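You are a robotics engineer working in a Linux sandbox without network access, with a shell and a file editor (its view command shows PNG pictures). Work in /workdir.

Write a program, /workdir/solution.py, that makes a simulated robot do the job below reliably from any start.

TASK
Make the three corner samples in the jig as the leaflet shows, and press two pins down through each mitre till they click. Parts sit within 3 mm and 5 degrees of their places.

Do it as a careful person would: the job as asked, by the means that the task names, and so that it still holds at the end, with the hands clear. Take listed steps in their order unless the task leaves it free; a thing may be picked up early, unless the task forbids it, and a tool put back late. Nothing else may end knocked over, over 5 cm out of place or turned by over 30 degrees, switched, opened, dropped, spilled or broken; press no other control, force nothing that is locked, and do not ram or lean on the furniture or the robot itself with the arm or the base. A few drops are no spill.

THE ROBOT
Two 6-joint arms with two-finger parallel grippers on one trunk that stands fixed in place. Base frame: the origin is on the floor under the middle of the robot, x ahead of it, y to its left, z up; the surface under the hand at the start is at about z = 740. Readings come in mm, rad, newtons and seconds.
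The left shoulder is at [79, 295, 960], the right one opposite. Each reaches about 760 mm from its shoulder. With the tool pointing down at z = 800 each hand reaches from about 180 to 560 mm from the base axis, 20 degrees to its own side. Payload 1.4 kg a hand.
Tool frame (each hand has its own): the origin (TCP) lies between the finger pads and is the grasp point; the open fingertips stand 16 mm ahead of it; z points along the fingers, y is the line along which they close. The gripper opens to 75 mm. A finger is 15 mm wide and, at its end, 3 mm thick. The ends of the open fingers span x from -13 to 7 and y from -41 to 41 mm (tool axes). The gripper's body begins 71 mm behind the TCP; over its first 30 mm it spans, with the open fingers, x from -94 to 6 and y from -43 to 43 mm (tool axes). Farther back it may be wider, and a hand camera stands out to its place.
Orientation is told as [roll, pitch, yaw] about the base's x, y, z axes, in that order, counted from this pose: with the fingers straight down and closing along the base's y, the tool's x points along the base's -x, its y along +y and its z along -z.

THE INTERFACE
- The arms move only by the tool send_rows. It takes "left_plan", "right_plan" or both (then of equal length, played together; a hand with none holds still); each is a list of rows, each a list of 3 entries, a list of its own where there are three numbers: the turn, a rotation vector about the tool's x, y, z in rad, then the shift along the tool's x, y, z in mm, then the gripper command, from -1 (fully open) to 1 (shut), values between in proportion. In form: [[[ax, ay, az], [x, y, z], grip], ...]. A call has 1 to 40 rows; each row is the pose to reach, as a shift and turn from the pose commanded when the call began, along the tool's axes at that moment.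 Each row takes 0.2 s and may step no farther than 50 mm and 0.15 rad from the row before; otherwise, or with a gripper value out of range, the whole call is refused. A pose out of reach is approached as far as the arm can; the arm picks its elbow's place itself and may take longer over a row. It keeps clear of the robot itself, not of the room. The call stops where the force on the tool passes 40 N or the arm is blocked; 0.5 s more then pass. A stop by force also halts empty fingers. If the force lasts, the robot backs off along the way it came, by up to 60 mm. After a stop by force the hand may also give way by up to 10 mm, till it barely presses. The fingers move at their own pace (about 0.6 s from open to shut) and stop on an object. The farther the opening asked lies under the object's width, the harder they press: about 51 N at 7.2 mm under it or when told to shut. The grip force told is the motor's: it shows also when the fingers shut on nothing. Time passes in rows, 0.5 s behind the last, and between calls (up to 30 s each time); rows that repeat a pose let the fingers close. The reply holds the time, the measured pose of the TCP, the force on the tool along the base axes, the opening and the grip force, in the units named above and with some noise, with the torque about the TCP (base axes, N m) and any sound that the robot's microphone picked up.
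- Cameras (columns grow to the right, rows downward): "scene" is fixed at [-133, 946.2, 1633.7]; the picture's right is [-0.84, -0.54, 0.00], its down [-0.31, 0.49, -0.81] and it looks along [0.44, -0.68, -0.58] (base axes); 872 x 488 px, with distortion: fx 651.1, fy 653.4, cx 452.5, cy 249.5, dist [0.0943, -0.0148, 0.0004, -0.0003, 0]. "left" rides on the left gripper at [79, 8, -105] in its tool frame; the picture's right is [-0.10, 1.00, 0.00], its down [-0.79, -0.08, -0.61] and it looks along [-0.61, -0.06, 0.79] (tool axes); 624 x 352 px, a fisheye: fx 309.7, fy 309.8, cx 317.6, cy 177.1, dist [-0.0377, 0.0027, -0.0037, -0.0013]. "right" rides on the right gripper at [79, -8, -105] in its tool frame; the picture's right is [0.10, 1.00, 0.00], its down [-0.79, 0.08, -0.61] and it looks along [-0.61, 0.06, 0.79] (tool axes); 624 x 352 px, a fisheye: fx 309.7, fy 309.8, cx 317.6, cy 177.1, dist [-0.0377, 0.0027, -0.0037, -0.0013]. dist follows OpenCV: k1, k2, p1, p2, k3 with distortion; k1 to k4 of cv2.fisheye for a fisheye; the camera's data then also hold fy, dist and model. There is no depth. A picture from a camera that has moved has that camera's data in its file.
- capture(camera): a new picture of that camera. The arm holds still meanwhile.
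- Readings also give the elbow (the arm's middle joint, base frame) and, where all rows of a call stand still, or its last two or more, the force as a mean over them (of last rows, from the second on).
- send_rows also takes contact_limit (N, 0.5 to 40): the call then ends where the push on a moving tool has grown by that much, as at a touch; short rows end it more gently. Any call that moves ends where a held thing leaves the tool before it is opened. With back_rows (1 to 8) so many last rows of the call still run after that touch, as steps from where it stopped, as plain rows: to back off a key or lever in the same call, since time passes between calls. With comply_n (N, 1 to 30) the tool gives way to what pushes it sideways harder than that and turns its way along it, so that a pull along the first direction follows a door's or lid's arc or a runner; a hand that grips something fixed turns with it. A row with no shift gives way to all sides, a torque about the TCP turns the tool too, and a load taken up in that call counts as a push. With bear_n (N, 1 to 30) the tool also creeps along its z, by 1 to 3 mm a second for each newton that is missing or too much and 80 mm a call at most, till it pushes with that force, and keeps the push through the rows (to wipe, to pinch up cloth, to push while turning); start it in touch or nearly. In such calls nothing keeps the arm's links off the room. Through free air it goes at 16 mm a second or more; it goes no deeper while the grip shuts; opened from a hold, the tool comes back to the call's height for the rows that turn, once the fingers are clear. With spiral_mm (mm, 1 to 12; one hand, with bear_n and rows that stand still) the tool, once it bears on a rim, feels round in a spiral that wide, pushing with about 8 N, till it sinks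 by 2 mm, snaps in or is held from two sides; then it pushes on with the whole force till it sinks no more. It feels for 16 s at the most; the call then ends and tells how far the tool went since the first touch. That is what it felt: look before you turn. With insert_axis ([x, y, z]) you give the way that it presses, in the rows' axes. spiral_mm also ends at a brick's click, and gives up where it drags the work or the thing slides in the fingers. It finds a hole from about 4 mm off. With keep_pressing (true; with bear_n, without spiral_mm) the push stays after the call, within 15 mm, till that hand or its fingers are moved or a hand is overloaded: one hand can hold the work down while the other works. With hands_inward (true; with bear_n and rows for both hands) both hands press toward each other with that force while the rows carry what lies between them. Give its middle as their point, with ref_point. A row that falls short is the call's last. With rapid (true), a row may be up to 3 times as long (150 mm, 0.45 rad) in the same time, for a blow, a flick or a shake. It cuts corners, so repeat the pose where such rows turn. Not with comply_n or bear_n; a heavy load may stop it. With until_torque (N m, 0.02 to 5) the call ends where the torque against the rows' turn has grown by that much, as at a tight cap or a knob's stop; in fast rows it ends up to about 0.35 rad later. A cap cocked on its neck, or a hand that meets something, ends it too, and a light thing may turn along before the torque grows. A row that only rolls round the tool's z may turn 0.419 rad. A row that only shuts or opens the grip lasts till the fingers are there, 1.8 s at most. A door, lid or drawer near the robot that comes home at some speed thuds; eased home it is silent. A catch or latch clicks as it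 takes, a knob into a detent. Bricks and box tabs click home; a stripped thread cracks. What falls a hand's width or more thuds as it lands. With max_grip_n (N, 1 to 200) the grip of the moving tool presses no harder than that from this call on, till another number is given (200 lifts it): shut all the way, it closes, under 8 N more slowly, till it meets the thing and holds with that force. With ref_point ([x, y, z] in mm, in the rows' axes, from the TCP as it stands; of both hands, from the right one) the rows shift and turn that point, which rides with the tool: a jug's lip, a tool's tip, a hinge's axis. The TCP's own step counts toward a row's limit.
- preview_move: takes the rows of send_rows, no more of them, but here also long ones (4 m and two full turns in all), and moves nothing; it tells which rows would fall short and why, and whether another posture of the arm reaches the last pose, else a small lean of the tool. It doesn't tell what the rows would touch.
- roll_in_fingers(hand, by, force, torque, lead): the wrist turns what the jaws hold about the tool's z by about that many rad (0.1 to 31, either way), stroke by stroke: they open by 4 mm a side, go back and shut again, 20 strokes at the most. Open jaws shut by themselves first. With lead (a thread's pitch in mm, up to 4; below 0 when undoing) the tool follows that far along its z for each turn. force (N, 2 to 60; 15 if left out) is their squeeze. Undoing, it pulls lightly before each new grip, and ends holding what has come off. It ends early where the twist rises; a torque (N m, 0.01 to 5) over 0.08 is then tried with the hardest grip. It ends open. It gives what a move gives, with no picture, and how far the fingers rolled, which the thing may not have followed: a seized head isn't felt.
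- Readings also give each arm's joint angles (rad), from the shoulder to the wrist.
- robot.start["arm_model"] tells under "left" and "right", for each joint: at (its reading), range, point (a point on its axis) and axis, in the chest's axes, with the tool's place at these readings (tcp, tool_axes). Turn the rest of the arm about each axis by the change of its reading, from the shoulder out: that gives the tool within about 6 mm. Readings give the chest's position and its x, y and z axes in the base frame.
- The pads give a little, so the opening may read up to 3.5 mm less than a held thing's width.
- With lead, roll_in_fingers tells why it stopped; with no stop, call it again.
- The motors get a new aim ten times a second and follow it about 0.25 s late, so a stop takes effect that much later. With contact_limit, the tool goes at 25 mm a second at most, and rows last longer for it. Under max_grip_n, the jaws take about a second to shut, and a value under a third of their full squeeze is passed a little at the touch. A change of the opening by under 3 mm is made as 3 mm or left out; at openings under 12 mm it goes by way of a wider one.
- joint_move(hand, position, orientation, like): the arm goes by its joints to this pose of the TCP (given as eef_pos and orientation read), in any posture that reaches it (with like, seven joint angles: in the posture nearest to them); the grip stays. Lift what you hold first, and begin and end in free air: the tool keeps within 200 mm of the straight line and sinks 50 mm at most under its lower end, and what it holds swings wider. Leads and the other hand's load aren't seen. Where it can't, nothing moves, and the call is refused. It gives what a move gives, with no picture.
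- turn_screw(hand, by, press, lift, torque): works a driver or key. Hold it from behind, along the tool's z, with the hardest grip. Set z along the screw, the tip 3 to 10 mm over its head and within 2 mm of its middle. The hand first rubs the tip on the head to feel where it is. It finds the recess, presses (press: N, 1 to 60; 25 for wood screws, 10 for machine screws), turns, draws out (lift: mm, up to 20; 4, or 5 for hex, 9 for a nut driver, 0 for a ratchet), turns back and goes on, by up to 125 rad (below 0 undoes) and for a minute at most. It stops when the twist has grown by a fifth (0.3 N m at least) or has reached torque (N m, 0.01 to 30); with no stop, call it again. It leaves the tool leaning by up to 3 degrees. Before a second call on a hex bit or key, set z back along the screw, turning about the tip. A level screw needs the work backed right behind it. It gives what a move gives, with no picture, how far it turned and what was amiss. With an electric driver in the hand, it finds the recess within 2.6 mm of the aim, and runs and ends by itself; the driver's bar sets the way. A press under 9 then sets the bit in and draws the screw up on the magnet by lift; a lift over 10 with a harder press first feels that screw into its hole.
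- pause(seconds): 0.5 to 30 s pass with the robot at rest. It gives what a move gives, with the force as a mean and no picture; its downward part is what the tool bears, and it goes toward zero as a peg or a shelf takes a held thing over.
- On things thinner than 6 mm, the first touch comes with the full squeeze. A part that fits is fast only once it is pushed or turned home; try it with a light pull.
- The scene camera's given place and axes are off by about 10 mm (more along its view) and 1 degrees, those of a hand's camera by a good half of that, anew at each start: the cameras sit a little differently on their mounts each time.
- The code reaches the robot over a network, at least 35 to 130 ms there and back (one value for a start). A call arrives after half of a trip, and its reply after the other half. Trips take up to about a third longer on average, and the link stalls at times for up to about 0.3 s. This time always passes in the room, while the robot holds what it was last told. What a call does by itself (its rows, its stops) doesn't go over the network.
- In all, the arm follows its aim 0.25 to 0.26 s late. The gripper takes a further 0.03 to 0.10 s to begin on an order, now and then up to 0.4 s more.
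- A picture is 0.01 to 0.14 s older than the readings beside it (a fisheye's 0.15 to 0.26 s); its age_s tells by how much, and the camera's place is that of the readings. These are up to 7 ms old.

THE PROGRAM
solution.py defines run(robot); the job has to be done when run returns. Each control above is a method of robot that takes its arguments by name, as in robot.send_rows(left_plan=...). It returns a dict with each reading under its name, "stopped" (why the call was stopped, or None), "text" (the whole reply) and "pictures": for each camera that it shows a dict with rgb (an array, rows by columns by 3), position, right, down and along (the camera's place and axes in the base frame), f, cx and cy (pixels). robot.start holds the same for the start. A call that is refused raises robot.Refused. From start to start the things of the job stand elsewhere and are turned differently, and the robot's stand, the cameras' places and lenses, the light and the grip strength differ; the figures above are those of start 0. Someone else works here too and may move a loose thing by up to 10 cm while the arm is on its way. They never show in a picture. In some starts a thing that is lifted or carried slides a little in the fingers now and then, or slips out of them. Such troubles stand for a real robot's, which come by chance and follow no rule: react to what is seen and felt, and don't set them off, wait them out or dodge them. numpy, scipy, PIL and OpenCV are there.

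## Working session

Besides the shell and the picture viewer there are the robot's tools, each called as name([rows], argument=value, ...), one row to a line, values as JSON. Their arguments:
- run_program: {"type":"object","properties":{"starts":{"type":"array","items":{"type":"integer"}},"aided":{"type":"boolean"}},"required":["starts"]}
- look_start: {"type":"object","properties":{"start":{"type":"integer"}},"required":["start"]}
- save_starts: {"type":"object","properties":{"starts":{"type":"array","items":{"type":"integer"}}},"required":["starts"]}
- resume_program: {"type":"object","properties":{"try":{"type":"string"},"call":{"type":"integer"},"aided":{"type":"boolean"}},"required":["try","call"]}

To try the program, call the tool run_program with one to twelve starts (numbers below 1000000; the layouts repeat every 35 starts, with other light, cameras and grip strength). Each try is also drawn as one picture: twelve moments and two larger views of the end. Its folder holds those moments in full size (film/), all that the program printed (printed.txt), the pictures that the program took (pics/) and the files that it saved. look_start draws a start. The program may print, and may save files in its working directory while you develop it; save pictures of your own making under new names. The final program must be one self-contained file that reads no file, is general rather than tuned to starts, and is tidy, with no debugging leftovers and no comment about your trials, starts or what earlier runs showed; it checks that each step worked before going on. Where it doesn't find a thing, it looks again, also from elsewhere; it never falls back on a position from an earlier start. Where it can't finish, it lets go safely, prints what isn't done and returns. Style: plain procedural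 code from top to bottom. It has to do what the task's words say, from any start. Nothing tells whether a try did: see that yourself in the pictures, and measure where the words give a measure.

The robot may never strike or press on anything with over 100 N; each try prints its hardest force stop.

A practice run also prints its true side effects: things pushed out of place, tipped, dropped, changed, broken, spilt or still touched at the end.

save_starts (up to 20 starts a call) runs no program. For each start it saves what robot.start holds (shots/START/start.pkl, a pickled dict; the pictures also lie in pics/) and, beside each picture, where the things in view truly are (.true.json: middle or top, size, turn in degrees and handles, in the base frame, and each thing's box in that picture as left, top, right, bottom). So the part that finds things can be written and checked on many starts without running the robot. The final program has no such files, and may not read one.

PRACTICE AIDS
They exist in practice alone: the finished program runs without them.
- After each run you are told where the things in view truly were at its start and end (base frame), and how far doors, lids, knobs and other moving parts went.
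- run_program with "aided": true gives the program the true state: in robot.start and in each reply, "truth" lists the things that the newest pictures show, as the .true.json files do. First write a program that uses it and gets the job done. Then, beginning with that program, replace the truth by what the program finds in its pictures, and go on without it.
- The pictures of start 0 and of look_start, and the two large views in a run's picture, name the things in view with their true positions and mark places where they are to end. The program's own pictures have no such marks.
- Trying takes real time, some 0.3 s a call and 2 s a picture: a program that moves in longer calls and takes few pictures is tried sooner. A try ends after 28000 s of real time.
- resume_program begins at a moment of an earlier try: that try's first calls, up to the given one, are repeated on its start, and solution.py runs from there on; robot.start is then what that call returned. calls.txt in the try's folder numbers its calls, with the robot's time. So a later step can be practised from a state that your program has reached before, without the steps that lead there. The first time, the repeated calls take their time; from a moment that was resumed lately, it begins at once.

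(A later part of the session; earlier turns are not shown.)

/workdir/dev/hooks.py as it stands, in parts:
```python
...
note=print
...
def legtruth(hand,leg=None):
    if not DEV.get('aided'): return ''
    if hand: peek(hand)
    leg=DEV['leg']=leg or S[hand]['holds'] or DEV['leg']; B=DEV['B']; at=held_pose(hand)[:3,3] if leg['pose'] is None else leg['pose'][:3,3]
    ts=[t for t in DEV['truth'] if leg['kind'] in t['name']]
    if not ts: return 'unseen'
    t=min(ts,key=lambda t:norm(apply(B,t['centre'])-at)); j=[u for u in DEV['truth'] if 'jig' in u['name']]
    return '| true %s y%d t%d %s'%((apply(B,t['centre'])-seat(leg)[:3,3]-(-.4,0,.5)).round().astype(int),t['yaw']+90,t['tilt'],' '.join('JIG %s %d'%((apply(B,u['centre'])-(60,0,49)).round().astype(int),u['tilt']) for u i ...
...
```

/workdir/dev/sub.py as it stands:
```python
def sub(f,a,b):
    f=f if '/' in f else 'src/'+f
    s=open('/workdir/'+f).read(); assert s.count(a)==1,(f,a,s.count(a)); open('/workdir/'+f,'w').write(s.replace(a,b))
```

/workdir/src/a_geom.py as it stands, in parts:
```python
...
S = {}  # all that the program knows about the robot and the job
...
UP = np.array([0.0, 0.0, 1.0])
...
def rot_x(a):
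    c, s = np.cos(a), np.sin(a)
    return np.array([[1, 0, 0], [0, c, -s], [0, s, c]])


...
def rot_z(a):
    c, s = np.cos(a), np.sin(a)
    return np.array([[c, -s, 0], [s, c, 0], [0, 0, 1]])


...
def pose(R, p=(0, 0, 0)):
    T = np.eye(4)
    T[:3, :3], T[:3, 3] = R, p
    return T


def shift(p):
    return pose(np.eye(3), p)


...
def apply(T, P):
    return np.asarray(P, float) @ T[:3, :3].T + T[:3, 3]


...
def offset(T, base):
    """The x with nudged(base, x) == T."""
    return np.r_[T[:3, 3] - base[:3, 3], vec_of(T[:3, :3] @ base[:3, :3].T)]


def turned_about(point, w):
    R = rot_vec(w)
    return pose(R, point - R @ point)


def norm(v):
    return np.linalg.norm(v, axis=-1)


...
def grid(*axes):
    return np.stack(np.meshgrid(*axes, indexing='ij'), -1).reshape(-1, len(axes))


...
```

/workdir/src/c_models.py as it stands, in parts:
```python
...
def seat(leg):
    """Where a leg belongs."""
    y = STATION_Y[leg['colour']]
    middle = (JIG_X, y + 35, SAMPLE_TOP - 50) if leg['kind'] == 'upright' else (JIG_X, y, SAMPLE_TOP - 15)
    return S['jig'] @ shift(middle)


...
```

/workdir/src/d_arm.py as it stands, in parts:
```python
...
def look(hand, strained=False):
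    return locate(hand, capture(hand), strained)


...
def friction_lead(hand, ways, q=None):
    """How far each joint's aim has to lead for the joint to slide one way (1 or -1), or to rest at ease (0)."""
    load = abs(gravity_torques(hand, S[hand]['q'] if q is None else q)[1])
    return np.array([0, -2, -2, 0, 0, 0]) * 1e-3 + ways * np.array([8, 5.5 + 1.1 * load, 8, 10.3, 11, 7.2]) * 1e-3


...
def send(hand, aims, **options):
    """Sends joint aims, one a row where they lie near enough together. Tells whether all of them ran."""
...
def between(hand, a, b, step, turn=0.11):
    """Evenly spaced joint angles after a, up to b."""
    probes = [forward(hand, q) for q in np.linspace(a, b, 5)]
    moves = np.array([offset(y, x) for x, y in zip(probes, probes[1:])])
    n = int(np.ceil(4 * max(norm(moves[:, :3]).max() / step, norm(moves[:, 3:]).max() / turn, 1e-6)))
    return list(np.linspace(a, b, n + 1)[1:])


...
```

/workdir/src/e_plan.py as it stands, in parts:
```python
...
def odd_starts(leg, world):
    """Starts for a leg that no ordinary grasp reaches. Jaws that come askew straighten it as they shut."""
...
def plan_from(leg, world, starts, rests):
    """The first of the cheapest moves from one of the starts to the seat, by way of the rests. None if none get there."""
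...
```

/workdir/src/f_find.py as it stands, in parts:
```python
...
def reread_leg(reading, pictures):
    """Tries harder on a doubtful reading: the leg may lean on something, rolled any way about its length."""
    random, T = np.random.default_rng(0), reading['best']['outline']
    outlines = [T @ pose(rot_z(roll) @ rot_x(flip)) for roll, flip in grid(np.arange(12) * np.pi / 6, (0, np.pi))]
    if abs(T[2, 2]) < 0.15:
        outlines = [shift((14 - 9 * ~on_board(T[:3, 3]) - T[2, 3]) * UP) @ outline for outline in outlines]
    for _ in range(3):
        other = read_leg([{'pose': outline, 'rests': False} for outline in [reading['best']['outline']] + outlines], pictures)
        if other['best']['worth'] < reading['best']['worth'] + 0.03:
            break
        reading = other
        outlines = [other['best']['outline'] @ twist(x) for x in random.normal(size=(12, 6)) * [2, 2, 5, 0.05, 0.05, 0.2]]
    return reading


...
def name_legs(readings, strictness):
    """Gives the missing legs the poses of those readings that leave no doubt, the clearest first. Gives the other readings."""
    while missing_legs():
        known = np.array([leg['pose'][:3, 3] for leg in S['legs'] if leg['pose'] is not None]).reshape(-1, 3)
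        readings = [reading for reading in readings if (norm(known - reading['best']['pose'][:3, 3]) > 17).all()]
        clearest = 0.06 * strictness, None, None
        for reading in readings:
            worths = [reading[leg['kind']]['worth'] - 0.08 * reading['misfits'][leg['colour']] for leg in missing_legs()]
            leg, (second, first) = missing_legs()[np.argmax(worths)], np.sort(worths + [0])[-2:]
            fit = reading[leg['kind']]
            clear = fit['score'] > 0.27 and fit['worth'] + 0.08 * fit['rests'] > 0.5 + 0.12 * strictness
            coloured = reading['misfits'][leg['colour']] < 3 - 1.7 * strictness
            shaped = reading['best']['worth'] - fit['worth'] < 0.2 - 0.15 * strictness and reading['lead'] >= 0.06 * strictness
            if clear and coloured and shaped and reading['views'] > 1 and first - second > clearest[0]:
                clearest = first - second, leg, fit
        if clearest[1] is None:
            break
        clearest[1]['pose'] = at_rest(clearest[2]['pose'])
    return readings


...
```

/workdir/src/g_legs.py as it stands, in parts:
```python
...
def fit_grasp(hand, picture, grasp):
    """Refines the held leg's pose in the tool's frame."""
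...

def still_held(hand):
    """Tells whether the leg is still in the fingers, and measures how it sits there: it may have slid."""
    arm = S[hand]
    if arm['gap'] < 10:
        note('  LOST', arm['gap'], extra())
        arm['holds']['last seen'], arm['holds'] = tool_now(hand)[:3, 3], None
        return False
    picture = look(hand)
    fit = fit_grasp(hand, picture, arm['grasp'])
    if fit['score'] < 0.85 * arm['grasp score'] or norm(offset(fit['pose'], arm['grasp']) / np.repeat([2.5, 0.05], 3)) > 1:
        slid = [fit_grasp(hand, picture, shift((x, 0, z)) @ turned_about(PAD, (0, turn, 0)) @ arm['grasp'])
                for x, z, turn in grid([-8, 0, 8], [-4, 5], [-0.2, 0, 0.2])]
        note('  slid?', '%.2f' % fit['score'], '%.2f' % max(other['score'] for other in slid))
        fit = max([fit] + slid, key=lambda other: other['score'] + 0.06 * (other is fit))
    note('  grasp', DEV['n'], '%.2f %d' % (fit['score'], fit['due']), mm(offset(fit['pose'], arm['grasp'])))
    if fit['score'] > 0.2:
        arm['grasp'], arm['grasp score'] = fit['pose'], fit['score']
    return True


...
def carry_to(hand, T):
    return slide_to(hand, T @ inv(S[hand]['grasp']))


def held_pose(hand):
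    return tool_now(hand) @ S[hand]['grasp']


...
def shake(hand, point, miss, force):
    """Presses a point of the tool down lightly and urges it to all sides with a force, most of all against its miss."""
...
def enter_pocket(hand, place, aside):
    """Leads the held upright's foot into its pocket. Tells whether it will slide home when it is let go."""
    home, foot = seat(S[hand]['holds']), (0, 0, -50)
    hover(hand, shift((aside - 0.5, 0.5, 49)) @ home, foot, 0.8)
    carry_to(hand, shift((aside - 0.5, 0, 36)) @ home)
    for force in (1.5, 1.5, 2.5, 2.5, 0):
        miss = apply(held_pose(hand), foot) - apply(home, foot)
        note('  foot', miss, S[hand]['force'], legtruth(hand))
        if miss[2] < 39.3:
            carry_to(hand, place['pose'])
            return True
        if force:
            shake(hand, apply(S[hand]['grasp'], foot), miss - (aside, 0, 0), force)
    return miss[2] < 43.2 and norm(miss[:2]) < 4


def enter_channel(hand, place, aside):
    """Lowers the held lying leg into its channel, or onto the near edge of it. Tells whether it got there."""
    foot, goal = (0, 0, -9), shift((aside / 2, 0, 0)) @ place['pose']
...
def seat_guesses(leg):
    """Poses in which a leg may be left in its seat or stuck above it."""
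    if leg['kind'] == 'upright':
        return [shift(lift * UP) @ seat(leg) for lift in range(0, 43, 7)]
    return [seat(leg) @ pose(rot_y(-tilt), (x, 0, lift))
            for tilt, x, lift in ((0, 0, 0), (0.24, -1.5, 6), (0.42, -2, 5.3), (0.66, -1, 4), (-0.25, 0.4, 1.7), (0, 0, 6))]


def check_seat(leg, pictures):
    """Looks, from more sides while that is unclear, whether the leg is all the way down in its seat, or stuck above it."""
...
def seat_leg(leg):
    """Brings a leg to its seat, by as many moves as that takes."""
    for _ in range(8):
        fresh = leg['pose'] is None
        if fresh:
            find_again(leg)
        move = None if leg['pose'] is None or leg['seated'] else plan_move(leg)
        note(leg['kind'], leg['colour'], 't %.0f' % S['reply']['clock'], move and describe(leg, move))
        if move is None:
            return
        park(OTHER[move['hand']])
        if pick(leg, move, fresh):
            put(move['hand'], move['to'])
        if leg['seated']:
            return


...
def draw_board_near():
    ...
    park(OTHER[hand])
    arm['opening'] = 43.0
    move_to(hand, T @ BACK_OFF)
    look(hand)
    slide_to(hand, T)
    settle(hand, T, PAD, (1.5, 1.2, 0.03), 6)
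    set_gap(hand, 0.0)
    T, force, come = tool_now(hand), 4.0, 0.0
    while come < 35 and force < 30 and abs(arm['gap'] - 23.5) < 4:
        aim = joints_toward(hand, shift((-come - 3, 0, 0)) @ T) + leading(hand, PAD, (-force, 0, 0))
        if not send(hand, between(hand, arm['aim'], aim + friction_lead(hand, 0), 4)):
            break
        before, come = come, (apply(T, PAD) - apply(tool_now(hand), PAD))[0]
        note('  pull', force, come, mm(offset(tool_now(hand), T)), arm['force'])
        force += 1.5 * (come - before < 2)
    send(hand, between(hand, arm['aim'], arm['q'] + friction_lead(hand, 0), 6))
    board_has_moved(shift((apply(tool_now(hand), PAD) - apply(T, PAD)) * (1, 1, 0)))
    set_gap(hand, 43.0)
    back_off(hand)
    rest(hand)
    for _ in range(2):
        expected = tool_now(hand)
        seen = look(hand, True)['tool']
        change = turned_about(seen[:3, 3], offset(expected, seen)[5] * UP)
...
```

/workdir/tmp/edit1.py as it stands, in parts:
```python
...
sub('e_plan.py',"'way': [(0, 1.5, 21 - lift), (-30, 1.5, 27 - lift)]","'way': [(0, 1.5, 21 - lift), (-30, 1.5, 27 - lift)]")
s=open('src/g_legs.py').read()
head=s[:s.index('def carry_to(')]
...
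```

```bash
cd /workdir; cat src/e_plan.py
```

```text
# ---------------------------------------------------------------- keeping clear of things

def missing_legs():
    return [leg for leg in S['legs'] if leg['pose'] is None and all(S[hand]['holds'] is not leg for hand in HANDS)]


def solids_of(items):
    corners = np.vstack([apply(T, body['corners']) for body, T in items])
    return {'planes': np.vstack([body['planes'][:, np.arange(8) % body['planes'].shape[1]] @ inv(T) for body, T in items]),
            'low': corners.min(1), 'high': corners.max(1), 'frame': np.vstack([apply(T, body['frame']) for body, T in items])}


def obstacles(without=None):
    """All that stands in the room, in one set of solids."""
    items = [(S['board body'], EYE), (S['jig body'], S['jig']), (S['room body'], EYE), (S['leaflet body'], S['leaflet']),
             (S['shelf body'], inv(S['board']))]
    items += [(leg['body'], leg['pose']) for leg in S['legs'] if leg['pose'] is not None and leg is not without]
    items += [(S['pin body'], shift(top)) for top in S['pins'] if top is not None]
    return solids_of(items + [(S['unseen body'], EYE)] * S['seeking'])


def clearance(world, items, far=10.0):
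    """The least distance between the items and the world's solids, up to far."""
    least = far
    for body, T in items:
        points = apply(T, body['frame'])
        low, high = points.min(0) - far, points.max(0) + far
        near = ((world['high'] > low) & (world['low'] < high)).all(1)
        if near.any():
            others = world['frame'][world['frame'][:, 2] > low[2]]
            others = others[((others > low) & (others < high)).all(1)]
            least = min(least, depths(world['planes'][near], points).min(),
                        depths(body['planes'], apply(inv(T), others)).min(initial=far))
    return least


def hand_solids(T, gap):
    return hand_items(T, gap)[:2] + [(S['housing body'], T)]


def arm_clearance(world, hand, q):
    joints = apply(inv(S['board']), chain(hand, q)[1])
    return depths(world['planes'], np.vstack([np.linspace(joints[2], joints[3], 5), joints[4]])).min() - 50


def raised(hand, q, height):
    """Joint angles with the tool so much higher, and as much nearer as that takes."""
    T = forward(hand, q)
    inward = unit([60 - T[0, 3], 300 * SIDE[hand] - T[1, 3], 0])
    for pull in range(0, 200, 15):
        higher = inverse(hand, shift(height * UP + pull * inward) @ T)
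        if joint_margins(higher).min() > 0.02:
            return higher
    return q - [0, height / 450, 0, 0, 0, 0]


def route(hand, goal):
    """Joint angles from here to the goal, low but clear of all that is known."""
    arm, world = S[hand], obstacles()

    def room(q):
        T = tool_at(hand, q)
        held = [(arm['holds']['body'], T @ arm['grasp'])] if arm['holds'] else []
        return min(clearance(world, hand_solids(T, arm['gap']) + held, 30), arm_clearance(world, hand, q))

    ends = [(forward(hand, q)[:3, 3], room(q)) for q in (arm['q'], goal)]
    best = -np.inf, None
    for rise, fall in sorted(grid(*[[0, 40, 90, 160]] * 2).tolist(), key=sum):
        corners = [arm['q'], raised(hand, arm['q'], rise), raised(hand, goal, fall), goal]
        path = [q for a, b in zip(corners, corners[1:]) for q in between(hand, a, b, 22, 0.12)]
        spare = np.inf
        for q in path:
            place = forward(hand, q)[:3, 3]
            spare = min(spare, room(q) - min([28] + [0.7 * free - 1 + 0.12 * norm(place - end) for end, free in ends]))
            if spare < min(best[0], 0):
                break
        if spare > best[0]:
            best = spare, path
        if spare >= 0:
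            break
    return best[1]


# ---------------------------------------------------------------- choosing grasps

PAD = np.array([0.5, 0.0, 11.0])  # the point of the pads that is set on a leg
BACK_OFF = shift((0, 0, -45))
MOVE_COST = 3.0


def leg_grasps(kind):
    """Tool poses in a leg's frame, with the width that is gripped and a cost."""
    thick, wide, long = np.eye(3)[LEG_AXES[kind]]
    spots = [(thick, wide, w * wide + a * long, 17.8, 0.15 * (w > 5) + (a / 70) ** 2)
             for w in (10, 2) for a in range(-40, 31, 10) if a < 26 + w]
    spots += [(wide, thick, t * thick + a * long, 29.8, 0.3 + (a / 70) ** 2) for t in (-2, 2) for a in (-35, -20, -5, 10)]
    corners = S['leg body'][kind, 'red']['corners'].reshape(-1, 3)
    grasps = []
    for closing, other, spot, width, cost in spots:
        for angle in np.radians(np.arange(0, 360, 10)):
            z = np.cos(angle) * long + np.sin(angle) * other
            if ((corners - spot) @ z).min() > -56:
                for y in (closing, -closing):
                    R = np.column_stack([np.cross(y, z), y, z])
                    grasps.append((pose(R, spot - R @ PAD), width, cost))
    return dict(zip(('pose', 'width', 'cost'), map(np.array, zip(*grasps))))


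def posture_cost(q):
    """Grows as the arm stretches out, the wrist rolls aside or a joint nears its stop."""
    tight = np.maximum(0.35 - joint_margins(q), 0) / 0.25
    return (tight ** 2).sum(-1) + np.maximum(1.15 - q[..., 2], 0) ** 2 * 1.5 + 0.4 * (q[..., 4] - np.pi / 2) ** 2


def tools_at(place, grasps):
    """The tool's poses for grasps of a leg at a place; a skew turns each about its pads."""
    T = place['pose'] @ grasps
    pads = T[..., :3, :3] @ PAD + T[..., :3, 3]
    T[..., :3, :3] = place.get('skew', np.eye(3)) @ T[..., :3, :3]
    T[..., :3, 3] = pads - T[..., :3, :3] @ PAD
    return T


def rough_costs(place, grasps):
    """For each hand and grasp at a place: a cost by lean and posture, endless where it clearly cannot be had."""
    T = tools_at(place, grasps['pose'])
    costs = np.full((2, len(T)), np.inf, np.float32)
    lowest = (T[:, 2, :3] @ S['housing body']['corners'][:, :8].reshape(-1, 3).T).min(1) + T[:, 2, 3]
    tips = T[:, 2, 3] + 16 * T[:, 2, 2] - 6 * np.abs(T[:, 2, 0]) - np.abs(T[:, 2, 1]) * (grasps['width'] / 2 + 5)
    usable = np.nonzero((T[:, 2, 2] < 0.05) & (np.abs(T[:, 2, 1]) < 0.8) & (np.minimum(lowest, tips) > place['floor']))[0]
    lean = np.arccos(np.clip(-T[usable, 2, 2], -1, 1))
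    for k, hand in enumerate(HANDS):
        q = inverse(hand, S[hand]['stand'] @ T[usable])
        cost = place['cost'] + grasps['cost'][usable] + 0.7 * lean ** 2 + posture_cost(q) + 0.25
        costs[k, usable] = np.where(joint_margins(q).min(1) > -0.05, cost, np.inf)
    return costs.ravel()


def has_failed(T):
    """Tells whether the job has already gone wrong with the tool at about this pose."""
    return any(norm(offset(T, other) / np.repeat([6, 0.12], 3)) < 1 for other in S['failed'])


def true_cost(world, place, hand, T, width, least=1.0):
    """What posture and nearness to things add at this tool pose; endless if the tool cannot come, grip and go."""
    way = [joints_for(hand, shift(step) @ T) for step in place['way']] + [joints_for(hand, T @ BACK_OFF)]
    q = joints_for(hand, T)
    if q is None or any(other is None for other in way) or arm_clearance(world, hand, q) < 0:
        return np.inf
    opening = width + place['spread']
    poses = [(T @ shift((0, 0, -back)), opening) for back in (0, 15, 30, 45)] + [(T, width)]
    free = 10.0
    for tool, gap in poses + [(shift(step) @ T, width) for step in place['way']]:
        free = min(free, clearance(world, hand_solids(tool, gap)))
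        if free < least:
            return np.inf
    posture = max(map(posture_cost, way + [q])) - posture_cost(inverse(hand, S[hand]['stand'] @ T))
    return posture + (max(7 - free, 0) / 5) ** 2 + 2 * has_failed(T)


def seat_places(leg):
    """Ways to leave a leg in its seat. An upright slides down the rest of its pocket by itself. Where the arm is too
    short to hold a lying leg level, that is set askew on the near edge of its channel and tipped in."""
    if leg['kind'] == 'upright':
        return [{'pose': shift(lift * UP) @ seat(leg), 'cost': 0.05 * (lift - 20), 'spread': 9, 'floor': POCKET_RIM,
                 'way': [(0, 3, 52 - lift), (-40, 8, 58 - lift)], 'seat': True} for lift in (20, 26, 31)]
    places = []
    for tilt, extra in grid(np.radians([0, 3, 5.5, 8, 11, 14, 17, 20, 24, 28]), [0, 2]):
        x = -min(12 * tilt, 1.7) * (tilt > 0.06)
        lift = extra if x == 0 else min(5 - 1.04 * x, 40 * tilt) + extra / 2
        places.append({'pose': seat(leg) @ pose(rot_y(-tilt), (x, 0, lift)), 'spread': 9, 'tilt': tilt, 'floor': CHANNEL_RIM,
                       'cost': 12 * tilt + 70 * max(tilt - 0.15, 0) + 0.2 * extra, 'seat': True,
                       'way': [(0, 1.5, 21 - lift), (-30, 1.5, 27 - lift)]})
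    return places


def start_place(leg):
    lift = 50 if leg['kind'] == 'upright' and norm((leg['pose'] - seat(leg))[:2, 3]) < 10 else 25
    return {'pose': leg['pose'], 'cost': 0.0, 'spread': 14, 'floor': -9, 'way': [(0, 0, lift)]}


def odd_start(leg, world, itself, hand, seed, width, change):
    """A start with the seed grasp changed by: two shifts and a turn between the pads, two skews and a spread.

    Its room tells by how many mm the hand can come, grip and go, counting nearness to a joint's stop as a lack of it.
    """
    grasp = seed @ shift((change[0], 0, change[1])) @ turned_about(PAD, (0, change[2], 0))
    skew = (leg['pose'] @ grasp)[:3, :3] @ (change[3], 0, change[4])
    place = dict(start_place(leg), skew=rot_vec(skew), spread=change[5], hand=hand, grasp=grasp, width=width)
    T, (t, w, a) = tools_at(place, grasp), apply(grasp, PAD)[LEG_AXES[leg['kind']]]
    x, _, z = apply(inv(T) @ leg['pose'], grid([-0.5], [-15], np.arange(-48, 19, 2))[:, LEG_AXES[leg['kind']]]).T
    on_lip = np.min([16 - z, 6.5 - x, 0.76 * x + 0.65 * (16 - z) + 4.5], 0).max()
    on_lip -= 5.5 if grasp[0, 2] > 0.2 else 1  # a pad that comes from the front has to get well past the bevel
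    inside = min(a + 44, 30 + w - a, 12 - w, w + 2) if width < 20 else min(a + 44, 14 - a, 5 - abs(t), on_lip)
    way = np.array([joints_toward(hand, tool) for tool in (T, T @ BACK_OFF, shift(place['way'][0]) @ T)])
    room = min(3, 40 * joint_margins(way).min() - 1.6, arm_clearance(world, hand, way[0]) + 10, 3 + 2 * inside, 3 + 40 * (0.6 - norm(skew)))
    for back in (0, 12, 26, 45):
        solids = hand_solids(T @ shift((0, 0, -back)), width + place['spread'])
        room = min(room, clearance(world, solids, 3), clearance(itself, solids, 5) - 2)
    room = min(room, clearance(world, hand_solids(shift(place['way'][0]) @ T, width), 3))
    room -= 5 * has_failed(T)
    return dict(place, room=room, cost=2 + 10 * skew @ skew + 2 * (3 - room) + posture_cost(way[0]))


def odd_starts(leg, world):
    """Starts for a leg that no ordinary grasp reaches. Jaws that come askew straighten it as they shut."""
    grasps, itself, random = S['grasps'][leg['kind']], solids_of([(leg['body'], leg['pose'])]), np.random.default_rng(0)
    seeds = []
    for skew in np.vstack([(0, 0), random.uniform(-0.5, 0.5, (60, 2))]):
        turns = Rotation.from_rotvec((leg['pose'] @ grasps['pose'])[:, :3, :3] @ (skew[0], 0, skew[1])).as_matrix()
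        costs = rough_costs(dict(start_place(leg), skew=turns, floor=-14), grasps)
        for column in np.nonzero(np.isfinite(costs))[0]:
            seeds.append((costs[column] + 8 * skew @ skew + random.exponential(4), *divmod(column, len(turns)), skew))
    brood = []
    for _, k, g, skew in sorted(seeds, key=lambda seed: seed[0])[:400]:
        seed, change = (HANDS[k], grasps['pose'][g], grasps['width'][g]), np.r_[0, 0, 0, skew, 10 + 25 * norm(skew)]
        brood.append((odd_start(leg, world, itself, *seed, change), seed, change))
    starts = []
    for start, seed, change in sorted(brood, key=lambda member: member[0]['cost'])[:6]:
        for spread in np.geomspace(1, 0.2, 120):
            changed = change + spread * random.normal(size=6) * [3, 3, 0.08, 0.08, 0.08, 4] * (random.random(6) < 0.5)
            other = odd_start(leg, world, itself, *seed, changed)
            if other['cost'] < start['cost']:
                start, change = other, changed
        starts.append(start)
    note('  odd', len(seeds), [(s['hand'][0], s['width'], round(s['room'], 1), round(norm(vec_of(s['skew'])), 2), round(s['spread'])) for s in starts])
    return [start for start in starts if start['room'] > -0.5]


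def resting_places(leg, world, R):
    """Free places on the board where the leg can be set down to be gripped anew: on its square end, or as it lies."""
    standing = np.eye(3) if leg['kind'] == 'upright' else rot_x(np.pi / 2)
    up = max([way * np.eye(3)[k] for k in LEG_AXES[leg['kind']][:2] for way in (1, -1)], key=lambda side: R[2] @ side)
    level = rot_vec(unit(np.cross(R @ up, UP)) * np.arccos(np.clip(R[2] @ up, -1, 1))) @ R
    places = []
    for R in [standing] + [level] * int(R[2] @ up > 0.5):
        height = -(leg['body']['frame'] @ R[2]).min()
        for x, y in np.vstack([grid([-120], np.arange(-240, 241, 60)), grid([-30, 50], [-245, 240])]):
            for yaw in np.radians(np.arange(0, 360, 30)):
                T = pose(rot_z(yaw) @ R, (x, y, height))
                if clearance(world, [(leg['body'], shift((0, 0, 8)) @ T)], 8) > 7:
                    places.append({'pose': T, 'cost': 0.0, 'spread': 14, 'floor': 0, 'way': [(0, 0, 25)]})
    return places


def cheapest_moves(costs, starts, goals):
    """The cheapest chain of (place, grasp, next place) from the first rows of costs to the next ones, by way of the rest."""
    ahead = np.full(len(costs), np.inf, np.float32)
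    ahead[starts:starts + goals] = 0
    layers = []
    for _ in range(1 if len(costs) == starts + goals else 4):
        carry = costs + ahead[:, None]
        total = costs + carry.min(0) + MOVE_COST
        layers.append((carry, total))
        ahead = total.min(1)
        first = ahead[:starts].copy()
        ahead[:starts], ahead[starts:starts + goals] = np.inf, 0
        if first.min() < MOVE_COST * (len(layers) + 1) + 2:
            break
    place, moves = first.argmin(), []
    for carry, total in layers[::-1]:
        if not starts <= place < starts + goals:
            grasp = total[place].argmin()
            moves.append((place, grasp, carry[:, grasp].argmin()))
            place = moves[-1][2]
    return first.min(), moves


def plan_from(leg, world, starts, rests):
    """The first of the cheapest moves from one of the starts to the seat, by way of the rests. None if none get there."""
    seats, odd = seat_places(leg), [start for start in starts if 'grasp' in start]
    grasps = S['grasps'][leg['kind']]
    grasps = {'pose': np.array([start['grasp'] for start in odd] + list(grasps['pose'])),
              'width': np.r_[[start['width'] for start in odd], grasps['width']], 'cost': np.r_[[0] * len(odd), grasps['cost']]}
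    places, count = starts + seats + rests, len(grasps['cost'])
    costs = np.array([rough_costs(place, grasps) for place in places])
    for k, start in enumerate(odd):
        costs[k] = np.where(np.arange(2 * count) == HANDS.index(start['hand']) * count + k, start['cost'], np.inf)
    columns = np.nonzero(np.isfinite(costs).sum(0) > 1)[0]
    costs, checked = costs[:, columns], set()
    while len(columns):
        total, moves = cheapest_moves(costs, len(starts), len(seats))
        unchecked = {(place, column) for a, column, b in moves for place in (a, b) if place >= len(odd)} - checked
        if total == np.inf:
            break
        if not unchecked:
            k, g = divmod(columns[moves[0][1]], count)
            return {'hand': HANDS[k], 'grasp': grasps['pose'][g], 'width': grasps['width'][g], 'from': places[moves[0][0]],
                    'to': places[moves[0][2]], 'cost': total, 'moves': len(moves)}
        for place, column in unchecked:
            k, g = divmod(columns[column], count)
            T = tools_at(places[place], grasps['pose'][g])
            costs[place, column] += true_cost(world, places[place], HANDS[k], T, grasps['width'][g]) - 0.25
        checked |= unchecked
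    return None


def plan_move(leg):
    """The next move that brings the leg toward its seat: hand, grasp, width, from where and to where. None if none does."""
    world = obstacles(leg)
    move = plan_from(leg, world, [start_place(leg)], [])
    if move and move['cost'] < 2 * MOVE_COST + 2.5:
        return move
    rests = resting_places(leg, world, leg['pose'][:3, :3])
    move = plan_from(leg, world, [start_place(leg)], rests)
    if move is None:
        starts = odd_starts(leg, world)
        move = plan_from(leg, world, starts, rests) if starts else None
    return move


def destination(hand, wanted):
    """The wanted place if the leg, as it now sits in the fingers, can be put there; else the best other one, if any."""
    arm, leg, world = S[hand], S[hand]['holds'], obstacles()
    grasp = {'pose': inv(arm['grasp'])[None], 'width': np.array([arm['width']]), 'cost': np.zeros(1)}

    def cost(place):
        return true_cost(world, place, hand, place['pose'] @ grasp['pose'][0], arm['width'], -1.5)

    if wanted and cost(wanted) < np.inf:
        return wanted
    note('  other destination')
    places = seat_places(leg) * bool(wanted and 'seat' in wanted)
    places += [dict(place, cost=20.0) for place in resting_places(leg, world, (tool_now(hand) @ arm['grasp'])[:3, :3])]
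    rough = [rough_costs(place, grasp)[HANDS.index(hand)] for place in places]
    return next((places[k] for k in np.argsort(rough) if rough[k] < np.inf and cost(places[k]) < np.inf), None)


# ---------------------------------------------------------------- getting about

def travel(hand, q):
    """Goes to joint angles on a way that is clear of things. After a stop, the arm first regains its bearings."""
    arm = S[hand]
    if arm['stopped']:
        follow(hand, between(hand, arm['q'], raised(hand, arm['q'], 60), 20))
        rest(hand)
    went = follow(hand, route(hand, q))
    rest(hand)
    return went


def move_to(hand, T):
    q = joints_for(hand, T)
    return q is not None and travel(hand, q)


def slide_to(hand, T, step=10.0):
    path = line(hand, T, step)
    return path is not None and follow(hand, path)


def rise(hand):
    """Takes the hand up over the highest leg, while one is sought and might stand anywhere."""
    low = 150 - tool_now(hand)[2, 3]
    if low > 15 and S['seeking']:
        follow(hand, between(hand, S[hand]['q'], raised(hand, S[hand]['q'], low), 20))


def parked(hand):
    return inverse(hand, tool_pose((250, 430 * SIDE[hand], 1020), 0.5 * SIDE[hand]))


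def park(hand):
    if np.abs(parked(hand) - S[hand]['q']).max() > 0.1:
        rise(hand)
        travel(hand, parked(hand))
```

```bash
cd /workdir; cp -r src src_bak40; cat dev/sub.py; cat > tmp/ed.py <<'EOF'
import sys; sys.path.insert(0,'dev')
from sub import sub
g='src/g_legs.py'
sub(g,'''    for force in (1.5, 1.5, 2.5, 2.5, 0):
        miss = apply(held_pose(hand), foot) - apply(home, foot)
        note('  foot', miss, S[hand]['force'], legtruth(hand))
        if miss[2] < 39.3:
            carry_to(hand, place['pose'])
            return True
        if force:
            shake(hand, apply(S[hand]['grasp'], foot), miss - (aside, 0, 0), force)
    return miss[2] < 43.2 and norm(miss[:2]) < 4
''','''    for force in (1.5, 1.5, 2.5, 2.5, 0):
        miss = apply(held_pose(hand), foot) - apply(home, foot)
        note('  foot', miss, S[hand]['force'], legtruth(hand))
        if miss[2] < 39.3:
            carry_to(hand, place['pose'])
            break
        if force:
            shake(hand, apply(S[hand]['grasp'], foot), miss - (aside, 0, 0), force)
    grasp = S[hand]['grasp']
    if S[hand]['gap'] > 10 and still_held(hand, True) and norm(offset(S[hand]['grasp'], grasp) / np.repeat([5, 0.09], 3)) > 1:
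        return False
    return miss[2] < 39.3 or miss[2] < 43.2 and norm(miss[:2]) < 4
''')
sub(g,'''def still_held(hand):''','''def still_held(hand, strained=False):''')
sub(g,'''    picture = look(hand)
    fit = fit_grasp(hand, picture, arm['grasp'])''','''    picture = look(hand, strained)
    fit = fit_grasp(hand, picture, arm['grasp'])''')
sub(g,'''        return [shift(lift * UP) @ seat(leg) for lift in range(0, 43, 7)]
''','''        stuck = [seat(leg) @ turned_about((0, 0, -50), (0, tilt, 0)) for tilt in (-0.17, 0.17)]
        return [shift(lift * UP) @ seat(leg) for lift in range(0, 43, 7)] + [shift(38 * UP) @ T for T in stuck]
''')
sub(g,'''        fresh = leg['pose'] is None
        if fresh:
''','''        fresh = leg['pose'] is None
        if fresh and leg['last seen'] is not None and norm((leg['last seen'] - seat(leg)[:3, 3])[:2]) < 45:
            check_seat(leg, [])
        if leg['pose'] is None:
''')
sub(g,'''    while come < 35 and force < 30''','''    while come < 41 and force < 30''')
sub(g,'''aim + friction_lead(hand, 0), 4)):''','''aim + friction_lead(hand, 0), 0.8)):''')
sub(g,'''        force += 1.5 * (come - before < 2)
    send(hand, between(hand, arm['aim'], arm['q'] + friction_lead(hand, 0), 6))''','''        force += 1.5 * (come - before < 2) - 1.0 * (come - before > 5)
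    send(hand, between(hand, arm['aim'], arm['q'] + friction_lead(hand, 0), 3))''')
f='src/f_find.py'
sub(f,'''    outlines = [T @ pose(rot_z(roll) @ rot_x(flip)) for roll, flip in grid(np.arange(12) * np.pi / 6, (0, np.pi))]
''','''    outlines = [T @ pose(rot_z(roll) @ rot_x(flip), along * UP)
                for roll, flip, along in grid(np.arange(12) * np.pi / 6, (0, np.pi), (-10, 0, 10))]
''')
sub(f,'''            clear = fit['score'] > 0.27 and fit''','''            clear = fit['score'] > 0.27 and fit['cover'] > 0.06 and fit''')
e='src/e_plan.py'
sub(e,'''def odd_starts(leg, world):''','''def odd_starts(leg, world, attempt):''')
sub(e,'''np.random.default_rng(0)
    seeds = []''','''np.random.default_rng(attempt)
    seeds = []''')
sub(e,'''if start['room'] > -0.5]''','''if start['room'] > -0.5 - 0.4 * attempt]''')
sub(e,'''    if move is None:
        starts = odd_starts(leg, world)
        move = plan_from(leg, world, starts, rests) if starts else None
    return move''','''    for attempt in range(4):
        starts = [] if move else odd_starts(leg, world, attempt)
        move = plan_from(leg, world, starts, rests) if starts else move
    return move''')
EOF
python tmp/ed.py; cat src/d_arm.py | sed -n 1,400p
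```

```text
def sub(f,a,b):
    f=f if '/' in f else 'src/'+f
    s=open('/workdir/'+f).read(); assert s.count(a)==1,(f,a,s.count(a)); open('/workdir/'+f,'w').write(s.replace(a,b))


# ---------------------------------------------------------------- where the hands truly are

ERROR_SPREAD = np.r_[0.05, [0.03] * 5, 30, 30, 10, [0.015] * 2, 0.002, 0.002, 0.02, 0.02, [3] * 3, [0.01] * 3, [0.008] * 6,
                     0.001, 0.0005, 0.0003, 0.0005, 0.0005, 0.0005]
LOCAL_SPREAD = np.array([0.6, 0.6, 0.6, 0.002, 0.002, 0.002])
PICTURE_SPREAD = np.array([0.2, 0.2, 0.2, 0.0007, 0.0007, 0.0007])


def error_terms(hand, q, play):
    """How joint offsets, the stand, sag, the tool's seat, gearing and play each would displace the tool."""
    T, points, _ = chain(hand, q)
    J, R, zero = jacobian(hand, q), T[:3, :3], np.zeros((3, 3))
    stand = np.block([[np.eye(3), np.cross(np.eye(3), T[:3, 3] - points[0]).T], [zero, np.eye(3)]])
    return np.hstack([J, stand[:, :5], (J * gravity_torques(hand, q))[:, 1:5], np.block([[R, zero], [zero, R]]),
                      J * (q - [0, 0.5, 1.5, 1, 1.57, 0]), J * play]) * ERROR_SPREAD


def error_links(arm, q, terms):
    """Covariance between the error at q and the errors seen so far."""
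    near = np.exp(-0.5 * (norm(arm['seen q'] - q) / 0.4) ** 2)
    return terms @ arm['seen terms'].T + np.kron(near, np.diag(LOCAL_SPREAD ** 2))


def learn_error(hand, T, noise):
    """Takes in that the tool was seen at T with this covariance (base axes)."""
    arm = S[hand]
    arm['seen'].append((arm['q'], error_terms(hand, arm['q'], arm['play']), offset(S['board'] @ T, forward(hand, arm['q'])), noise))
    if len(arm['seen']) > 60:
        apart = norm(arm['seen q'][:, None] - arm['seen q']) + np.tril(np.full((60, 60), np.inf))
        del arm['seen'][apart[:-8].min(1).argmin()]
    arm['seen q'], arm['seen terms'] = np.array([s[0] for s in arm['seen']]), np.vstack([s[1] for s in arm['seen']])
    K = np.vstack([error_links(arm, q, terms) for q, terms, _, _ in arm['seen']])
    for k, seen in enumerate(arm['seen']):
        K[6 * k:6 * k + 6, 6 * k:6 * k + 6] += seen[3] + np.diag(PICTURE_SPREAD ** 2)
    arm['seen inverse'] = np.linalg.inv(K)
    arm['seen weights'] = arm['seen inverse'] @ np.concatenate([s[2] for s in arm['seen']])
    arm['stand'] = shift(-(arm['seen weights'] @ arm['seen terms'] * ERROR_SPREAD)[6:9]) @ S['board']


def error_at(hand, q, play=0.0):
    arm = S[hand]
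    return error_links(arm, q, error_terms(hand, q, play)) @ arm['seen weights'] if arm['seen'] else np.zeros(6)


def error_doubt(hand):
    """Covariance of the tool's present true pose (base axes)."""
    arm = S[hand]
    terms = error_terms(hand, arm['q'], arm['play'])
    doubt = terms @ terms.T + np.diag(LOCAL_SPREAD ** 2 + PICTURE_SPREAD ** 2)
    if arm['seen']:
        links = error_links(arm, arm['q'], terms)
        doubt -= links @ arm['seen inverse'] @ links.T
    return doubt


def tool_at(hand, q, play=0.0):
    return inv(S['board']) @ nudged(forward(hand, q), error_at(hand, q, play))


def tool_now(hand):
    return tool_at(hand, S[hand]['q'], S[hand]['play'])


def joints_toward(hand, T):
    """The joint readings at which the tool truly is at T, be they in range or not."""
    goal = S['board'] @ T
    q = inverse(hand, goal)
    for _ in range(3 if q[2] < 0.9 else 2):
        q = inverse(hand, nudged(goal, -error_at(hand, q)))
    return q


def joints_for(hand, T):
    q = joints_toward(hand, T)
    return q if joint_margins(q).min() > 0.03 else None


def world_items():
    items = [(S['board body'], EYE), (S['jig body'], S['jig'])]
    return items + [(leg['body'], leg['pose']) for leg in S['legs'] if leg['pose'] is not None]


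def carried_items(hand, T):
    arm = S[hand]
    return hand_items(T, arm['gap']) + ([(arm['holds']['body'], T @ arm['grasp'])] if arm['holds'] else [])


def seen_from(camera, items):
    view = inv(camera)
    return [(body, view @ T) for body, T in items]


def blueness(picture):
    """About 1 where the picture has the board's colour, about -1 elsewhere."""
    logs = np.log(picture['soft'] + 10)
    blue = logs[..., 2] - logs[..., 1]
    return np.clip((blue - np.percentile(blue[logs.mean(2) > 4], 93) + 0.14) / 0.06, -1, 1).astype(np.float32)


def align_roughly(picture, camera, own, span):
    """Turns the camera till the board's blue lies where the picture is blue."""
    uv = grid(np.arange(6, 620, 7.0), np.arange(4, 350, 7.0))
    rays = pixel_rays(picture, uv)
    free = in_frame(picture, uv) & (cast(own, rays)[1] < 0)
    rays, seen = rays[free], sample(blueness(picture), uv[free])
    rows, columns = np.arange(-60, 410, 4.0), np.arange(-60, 690, 4.0)
    wide = pixel_rays(picture, grid(rows, columns)[:, ::-1])
    for reach, n in ((span, 11), (span / 4, 7)):
        due = cast(seen_from(camera, world_items()), wide)[2] == MATERIAL['blue']
        due = cv2.GaussianBlur(2 * due.reshape(len(rows), -1).astype(np.float32) - 1, (0, 0), 0.8)
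        turns = grid(*[np.linspace(-reach, reach, n)] * 3)
        scores = [(sample(due, (project(picture, rays @ rot_vec(w).T) + 60) / 4) * seen).mean() - 0.3 * w @ w for w in turns]
        camera = camera @ pose(rot_vec(turns[np.argmax(scores)]))
    return camera


def listen(reply):
    S['clicked'] |= 'snap' in reply['text']
    return reply


def capture(camera):
    return prepared(listen(S['robot'].capture(camera=camera))['pictures'][camera])


def locate(hand, picture, strained=False):
    """Finds the camera's true pose from the board and the jig, and learns the error of an unstrained arm from it."""
    arm = S[hand]
    mount, expected = arm['mount'], tool_now(hand)
    picture['own'] = own = seen_from(mount, carried_items(hand, EYE))
    axes = np.kron(np.eye(2), (S['board'] @ expected)[:3, :3])
    doubt = axes.T @ error_doubt(hand) @ axes + np.diag([2, 2, 2, 0.004, 0.004, 0.004]) ** 2 * strained
    blur = np.sqrt(np.trace(doubt[:3, :3]) / 200 ** 2 + np.trace(doubt[3:, 3:])) * picture['f']
    world = world_items()

    def views(T):
        return [(picture, seen_from(T @ mount, world) + own, (0, 1))]

    best = None
    for span in (0, 0.11) if blur < 10 else (0.11, 0.2):
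        if span:
            start = align_roughly(picture, expected @ mount, own, span) @ inv(mount)
            fit = refine(start, views, firmness(15, 15, 15, 0.05, 0.05, 0.05), (20, 10, 6, 3))
        else:
            fit = refine(expected, views, np.linalg.inv(9 * doubt), (10, 5, 3) if blur > 2.5 else (5, 3))
        if best is None or fit['score'] > best['score'] + 0.05:
            best = fit
        if best['score'] > 0.42 or best['due'] < 25:
            break
    picture['located'] = best['score'] > 0.36 and best['due'] > 25
    if picture['located'] and not strained:
        learn_error(hand, best['pose'], axes @ np.linalg.inv(best['gained'] / 8 + firmness(50, 50, 50, 0.2, 0.2, 0.2)) @ axes.T)
    picture['fit'], picture['hand'] = best, hand
    picture['tool'] = best['pose'] if picture['located'] else expected
    picture['pose'] = picture['tool'] @ mount
    return picture


def look(hand, strained=False):
    return locate(hand, capture(hand), strained)


def find_mount(hand, picture):
    """How the camera truly sits on its gripper, from the fingers' outlines in its picture."""
    def views(mount):
        return [(picture, seen_from(mount, hand_items(EYE, S[hand]['gap'])), (0, 1))]

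    told, fits = inv(forward(hand, S[hand]['q'])) @ picture['told'], []
    for step in sorted(grid([0, -6, 6], [0, -5, 5], [0, -6, 6]).tolist(), key=np.linalg.norm):
        fits.append(refine(shift(step) @ told, views, firmness(3.5, 3.5, 6.5, 0.006, 0.006, 0.006), (30, 16, 8, 4, 3)))
        if fits[-1]['score'] > 0.44:
            break
    return max(fits, key=lambda fit: fit['score'])['pose']


def find_board(pictures):
    """The board's pose in the base frame, roughly, from where the hands' cameras see its blue and its wood."""
    spots, seen = [], []
    for hand, picture in pictures.items():
        uv = grid(np.arange(6, 620, 9.0), np.arange(4, 350, 9.0))
        rays = pixel_rays(picture, uv)
        down = rays @ picture['told'][:3, :3].T
        use = in_frame(picture, uv) & (down[:, 2] < -0.35)
        use &= cast(seen_from(S[hand]['mount'], hand_items(EYE, S[hand]['gap'])), rays)[1] < 0
        eye = picture['told'][:3, 3]
        spots.append((eye + down[use] * (755 - eye[2]) / down[use, 2:])[:, :2])
        logs = np.log(sample(picture['soft'], uv[use]) + 10)
        seen.append(np.c_[sample(blueness(picture), uv[use]), np.clip((logs[:, 0] - logs[:, 2] - 0.3) / 0.15, 0, 1)])
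    spots, seen = np.vstack(spots), np.vstack(seen)
    cells = grid(np.arange(-500, 501, 5.0), np.arange(-700, 701, 5.0), [3.0])
    wood = np.any([((cells > low) & (cells < high)).all(1) for body in (S['board body'], S['jig body'])
                   for low, high in zip(body['low'], body['high'])], 0)
    blue = (np.abs(cells[:, :2]) < [165, 430]).all(1) & ~wood
    behind_jig = (np.abs(cells[:, :2] - [160, 0]) < [60, 230]).all(1)
    due = np.c_[np.where(blue, 1, -1), np.where(wood, 3, -3 * blue)] * ~behind_jig[:, None]
    due = cv2.GaussianBlur(due.reshape(201, 281, 2).astype(np.float32), (0, 0), 1.5)
    best = np.array([480.0, 0.0, 0.0])
    for reach, counts in (((220, 360, 0.3), (23, 31, 7)), ((24, 30, 0.06), (7, 7, 7))):
        tries = best + grid(*[np.linspace(-r, r, n) for r, n in zip(reach, counts)])
        scores = [(sample(due, (((spots - (x, y)) @ rot_z(yaw)[:2, :2] + (500, 700)) / 5)[:, ::-1]) * seen).sum()
                  for x, y, yaw in tries]
        best = tries[np.argmax(scores)]
    return pose(rot_z(best[2]), (best[0], best[1], 749))


# ---------------------------------------------------------------- moving the arms

STIFFNESS = np.array([80.0, 80.0, 80.0, 11.0, 11.0, 11.0])  # N m per rad
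PLAY = np.array([33, 7, 1, 5, 13, 5]) * 1e-4  # a motor turns this far to either side before its link follows
LEAST_SLIP = np.array([0.002, 0.005, 0.005, 0.005, 0.004, 0.004])
SLIP_SPREAD = np.array([0.0014, 0.003, 0.004, 0.0035, 0.0022, 0.0023])


def friction_lead(hand, ways, q=None):
    """How far each joint's aim has to lead for the joint to slide one way (1 or -1), or to rest at ease (0)."""
    load = abs(gravity_torques(hand, S[hand]['q'] if q is None else q)[1])
    return np.array([0, -2, -2, 0, 0, 0]) * 1e-3 + ways * np.array([8, 5.5 + 1.1 * load, 8, 10.3, 11, 7.2]) * 1e-3


def take_readings(reply):
    S['reply'] = listen(reply)
    for hand in HANDS:
        arm = S[hand]
        T = pose(Rotation.from_euler('xyz', reply[hand + '_orientation']).as_matrix() @ DOWN, reply[hand + '_eef_pos'])
        q = np.delete(reply[hand + '_joint angles'], 2)
        scale = np.array([1 / 0.08] * 3 + [1 / 0.0004] * 3)  # the pose is told more finely than the joints are
        A = np.vstack([jacobian(hand, q) * scale[:, None], np.eye(6) / 0.0005])
        q = q + np.linalg.lstsq(A, np.r_[offset(T, forward(hand, q)) * scale, np.zeros(6)], rcond=None)[0]
        arm['q'] = np.clip(arm.get('q', q), q - PLAY, q + PLAY)
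        arm['play'] = (q - arm['q']) / PLAY
        arm['gap'], arm['squeeze'] = reply[hand + '_finger_gap'], reply[hand + '_finger_force']
        arm['force'] = np.array(reply.get(hand + '_mean force') or reply[hand + '_ft_force'])
        arm.setdefault('aim', arm['q'])


def rows_for(hand, aims):
    back, grip = inv(forward(hand, S[hand]['aim'])), 1 - S[hand]['opening'] / 37.5
    steps = [untwist(back @ forward(hand, q)) for q in aims]
    return [[step[3:].tolist(), step[:3].tolist(), grip] for step in steps]


def send(hand, aims, **options):
    """Sends joint aims, one a row where they lie near enough together. Tells whether all of them ran."""
    aims = np.clip(aims, JOINT_LOW - [0, 0, 0.1, 0, 0, 0], JOINT_HIGH)
    aims = [q for a, b in zip([S[hand]['aim'], *aims], aims) for q in between(hand, a, b, 45, 0.14)]
    for k in range(0, len(aims), 40):
        part = aims[k:k + 40]
        reply = S['robot'].send_rows(**{hand + '_plan': rows_for(hand, part)}, **options)
        S[hand]['aim'] = part[-1]
        take_readings(reply)
        if reply['stopped'] or 'short' in reply['text'] or 'out of reach' in reply['text']:
            note('  STOP', hand, reply['stopped'], extra(), tool_now(hand)[:3, 3])
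            S[hand].update(aim=S[hand]['q'], stopped=True)
            return False
    return True


def between(hand, a, b, step, turn=0.11):
    """Evenly spaced joint angles after a, up to b."""
    probes = [forward(hand, q) for q in np.linspace(a, b, 5)]
    moves = np.array([offset(y, x) for x, y in zip(probes, probes[1:])])
    n = int(np.ceil(4 * max(norm(moves[:, :3]).max() / step, norm(moves[:, 3:]).max() / turn, 1e-6)))
    return list(np.linspace(a, b, n + 1)[1:])


def follow(hand, path, extra=0.0):
    """Runs through joint angles, with each joint's aim leading by its friction's lag, and comes to rest."""
    arm = S[hand]
    lead, last, aims = friction_lead(hand, 0), arm['q'], []
    for q in path:
        moving = np.abs(q - last) > 0.0015
        lead = np.where(moving, friction_lead(hand, np.sign(q - last), q), lead)
        last = np.where(moving, q, last)
        aims.append(last + lead + extra)
    return send(hand, aims + aims[-1:])


def jump(hand, q):
    """Goes to joint angles by the robot's own joint move."""
    T = forward(hand, q)
    try:
        reply = S['robot'].joint_move(hand=hand, position=T[:3, 3].tolist(), like=np.insert(q, 2, 0).tolist(),
                                      orientation=Rotation.from_matrix(T[:3, :3] @ DOWN).as_euler('xyz').tolist())
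    except S['robot'].Refused:
        note('  REFUSED', sys.exc_info()[1])
        send(hand, [q])
        return
    take_readings(reply)
    note('  STOP jump', hand, reply['stopped']) if reply['stopped'] else None
    S[hand].update(aim=S[hand]['q'] if reply['stopped'] else q, stopped=bool(reply['stopped']))


def ease(hand):
    """Takes the strain off all joints."""
    send(hand, [S[hand]['q'] + friction_lead(hand, 0)])


def rest(hand):
    """Eases an arm in free air. Rows only add to the last aim, so their errors add up; a joint move sets the aim anew."""
    jump(hand, S[hand]['q'] + friction_lead(hand, 0))


def set_gap(hand, opening, **options):
    S[hand]['opening'] = opening
    return send(hand, [S[hand]['aim']] * 4, **options)


def line(hand, goal, step=10.0):
    """Joint angles along the straight way from the tool's present pose to the goal; None if part is out of reach."""
    start = tool_now(hand)
    way = offset(goal, start)
    n = int(np.ceil(max(norm(way[:3]) / step, norm(way[3:]) / 0.06, 1e-6)))
    path = [joints_for(hand, nudged(start, way * k / n)) for k in range(1, n + 1)]
    return None if any(q is None for q in path) else path


def board_jacobian(hand, point):
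    return np.kron(np.eye(2), S['board'][:3, :3].T) @ jacobian(hand, S[hand]['q'], point)


def settle(hand, goal, point, within, tries, slope=UP):
    """Brings a point of the tool to where it is with the tool at goal, within (across the slope, in height, in turn).

    The joints stick and slip, so each try moves only those that promise most and leaves the others at ease.
    """
    arm, urge, metric = S[hand], np.zeros(6), np.eye(6)
    metric[:2, 2] = -slope[:2]
    metric /= np.repeat(within, (2, 1, 3))[:, None]
    choices = grid(*[(False, True)] * 6)[1:]
    for _ in range(tries):
        miss = metric @ offset(goal @ shift(point), tool_now(hand) @ shift(point))
        if max(norm(miss[:2]), abs(miss[2]), norm(miss[3:])) < 1:
            break
        J = metric @ board_jacobian(hand, point)
        steps = np.linalg.solve((J.T @ J) * choices[:, None] * choices[..., None] + np.eye(6), ((J.T @ miss) * choices)[..., None])[..., 0]
        steps = np.sign(steps) * np.maximum(np.abs(steps), LEAST_SLIP) * choices
        step = steps[np.argmin(norm(miss - steps @ J.T) ** 2 + choices @ (norm(J.T) * SLIP_SPREAD) ** 2)]
        before = arm['q']
        urge = np.where(urge * step > 0, urge, 0)
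        send(hand, [before + step + friction_lead(hand, np.sign(step)) + urge])
        urge = np.where((arm['q'] - before) * step < 0.35 * step ** 2, urge + np.sign(step) * 0.6 * LEAST_SLIP, 0)


def begin(robot):
    S.clear()
    S.update(robot=robot, jig=EYE, leaflet=shift((215, 0, 0)), pins=list(PIN_PLACES), seeking=True, pinned=[],
             failed=[], clicked=False)
    build_models()
    S['legs'] = [{'kind': kind, 'colour': colour, 'body': S['leg body'][kind, colour], 'pose': None, 'seated': False,
                  'last seen': None} for kind in LEG_AXES for colour in LEG_COLOURS]
    S['holes'] = {(colour, k): np.array([JIG_X, STATION_Y[colour] + y, SAMPLE_TOP])
                  for k, y in enumerate(HOLES_Y) for colour in LEG_COLOURS}
    for hand in HANDS:
        S[hand] = {'seen': [], 'holds': None, 'opening': 75.0, 'stopped': False}
    take_readings(robot.start)
    pictures = {hand: prepared(robot.start['pictures'][hand]) for hand in HANDS}
    for hand, picture in pictures.items():
        S[hand]['mount'], S[hand]['lens'] = find_mount(hand, picture), picture
        S[hand]['open view'] = open_view(hand)
    S['board'] = find_board(pictures)
    for hand, picture in pictures.items():
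        locate(hand, picture)
```

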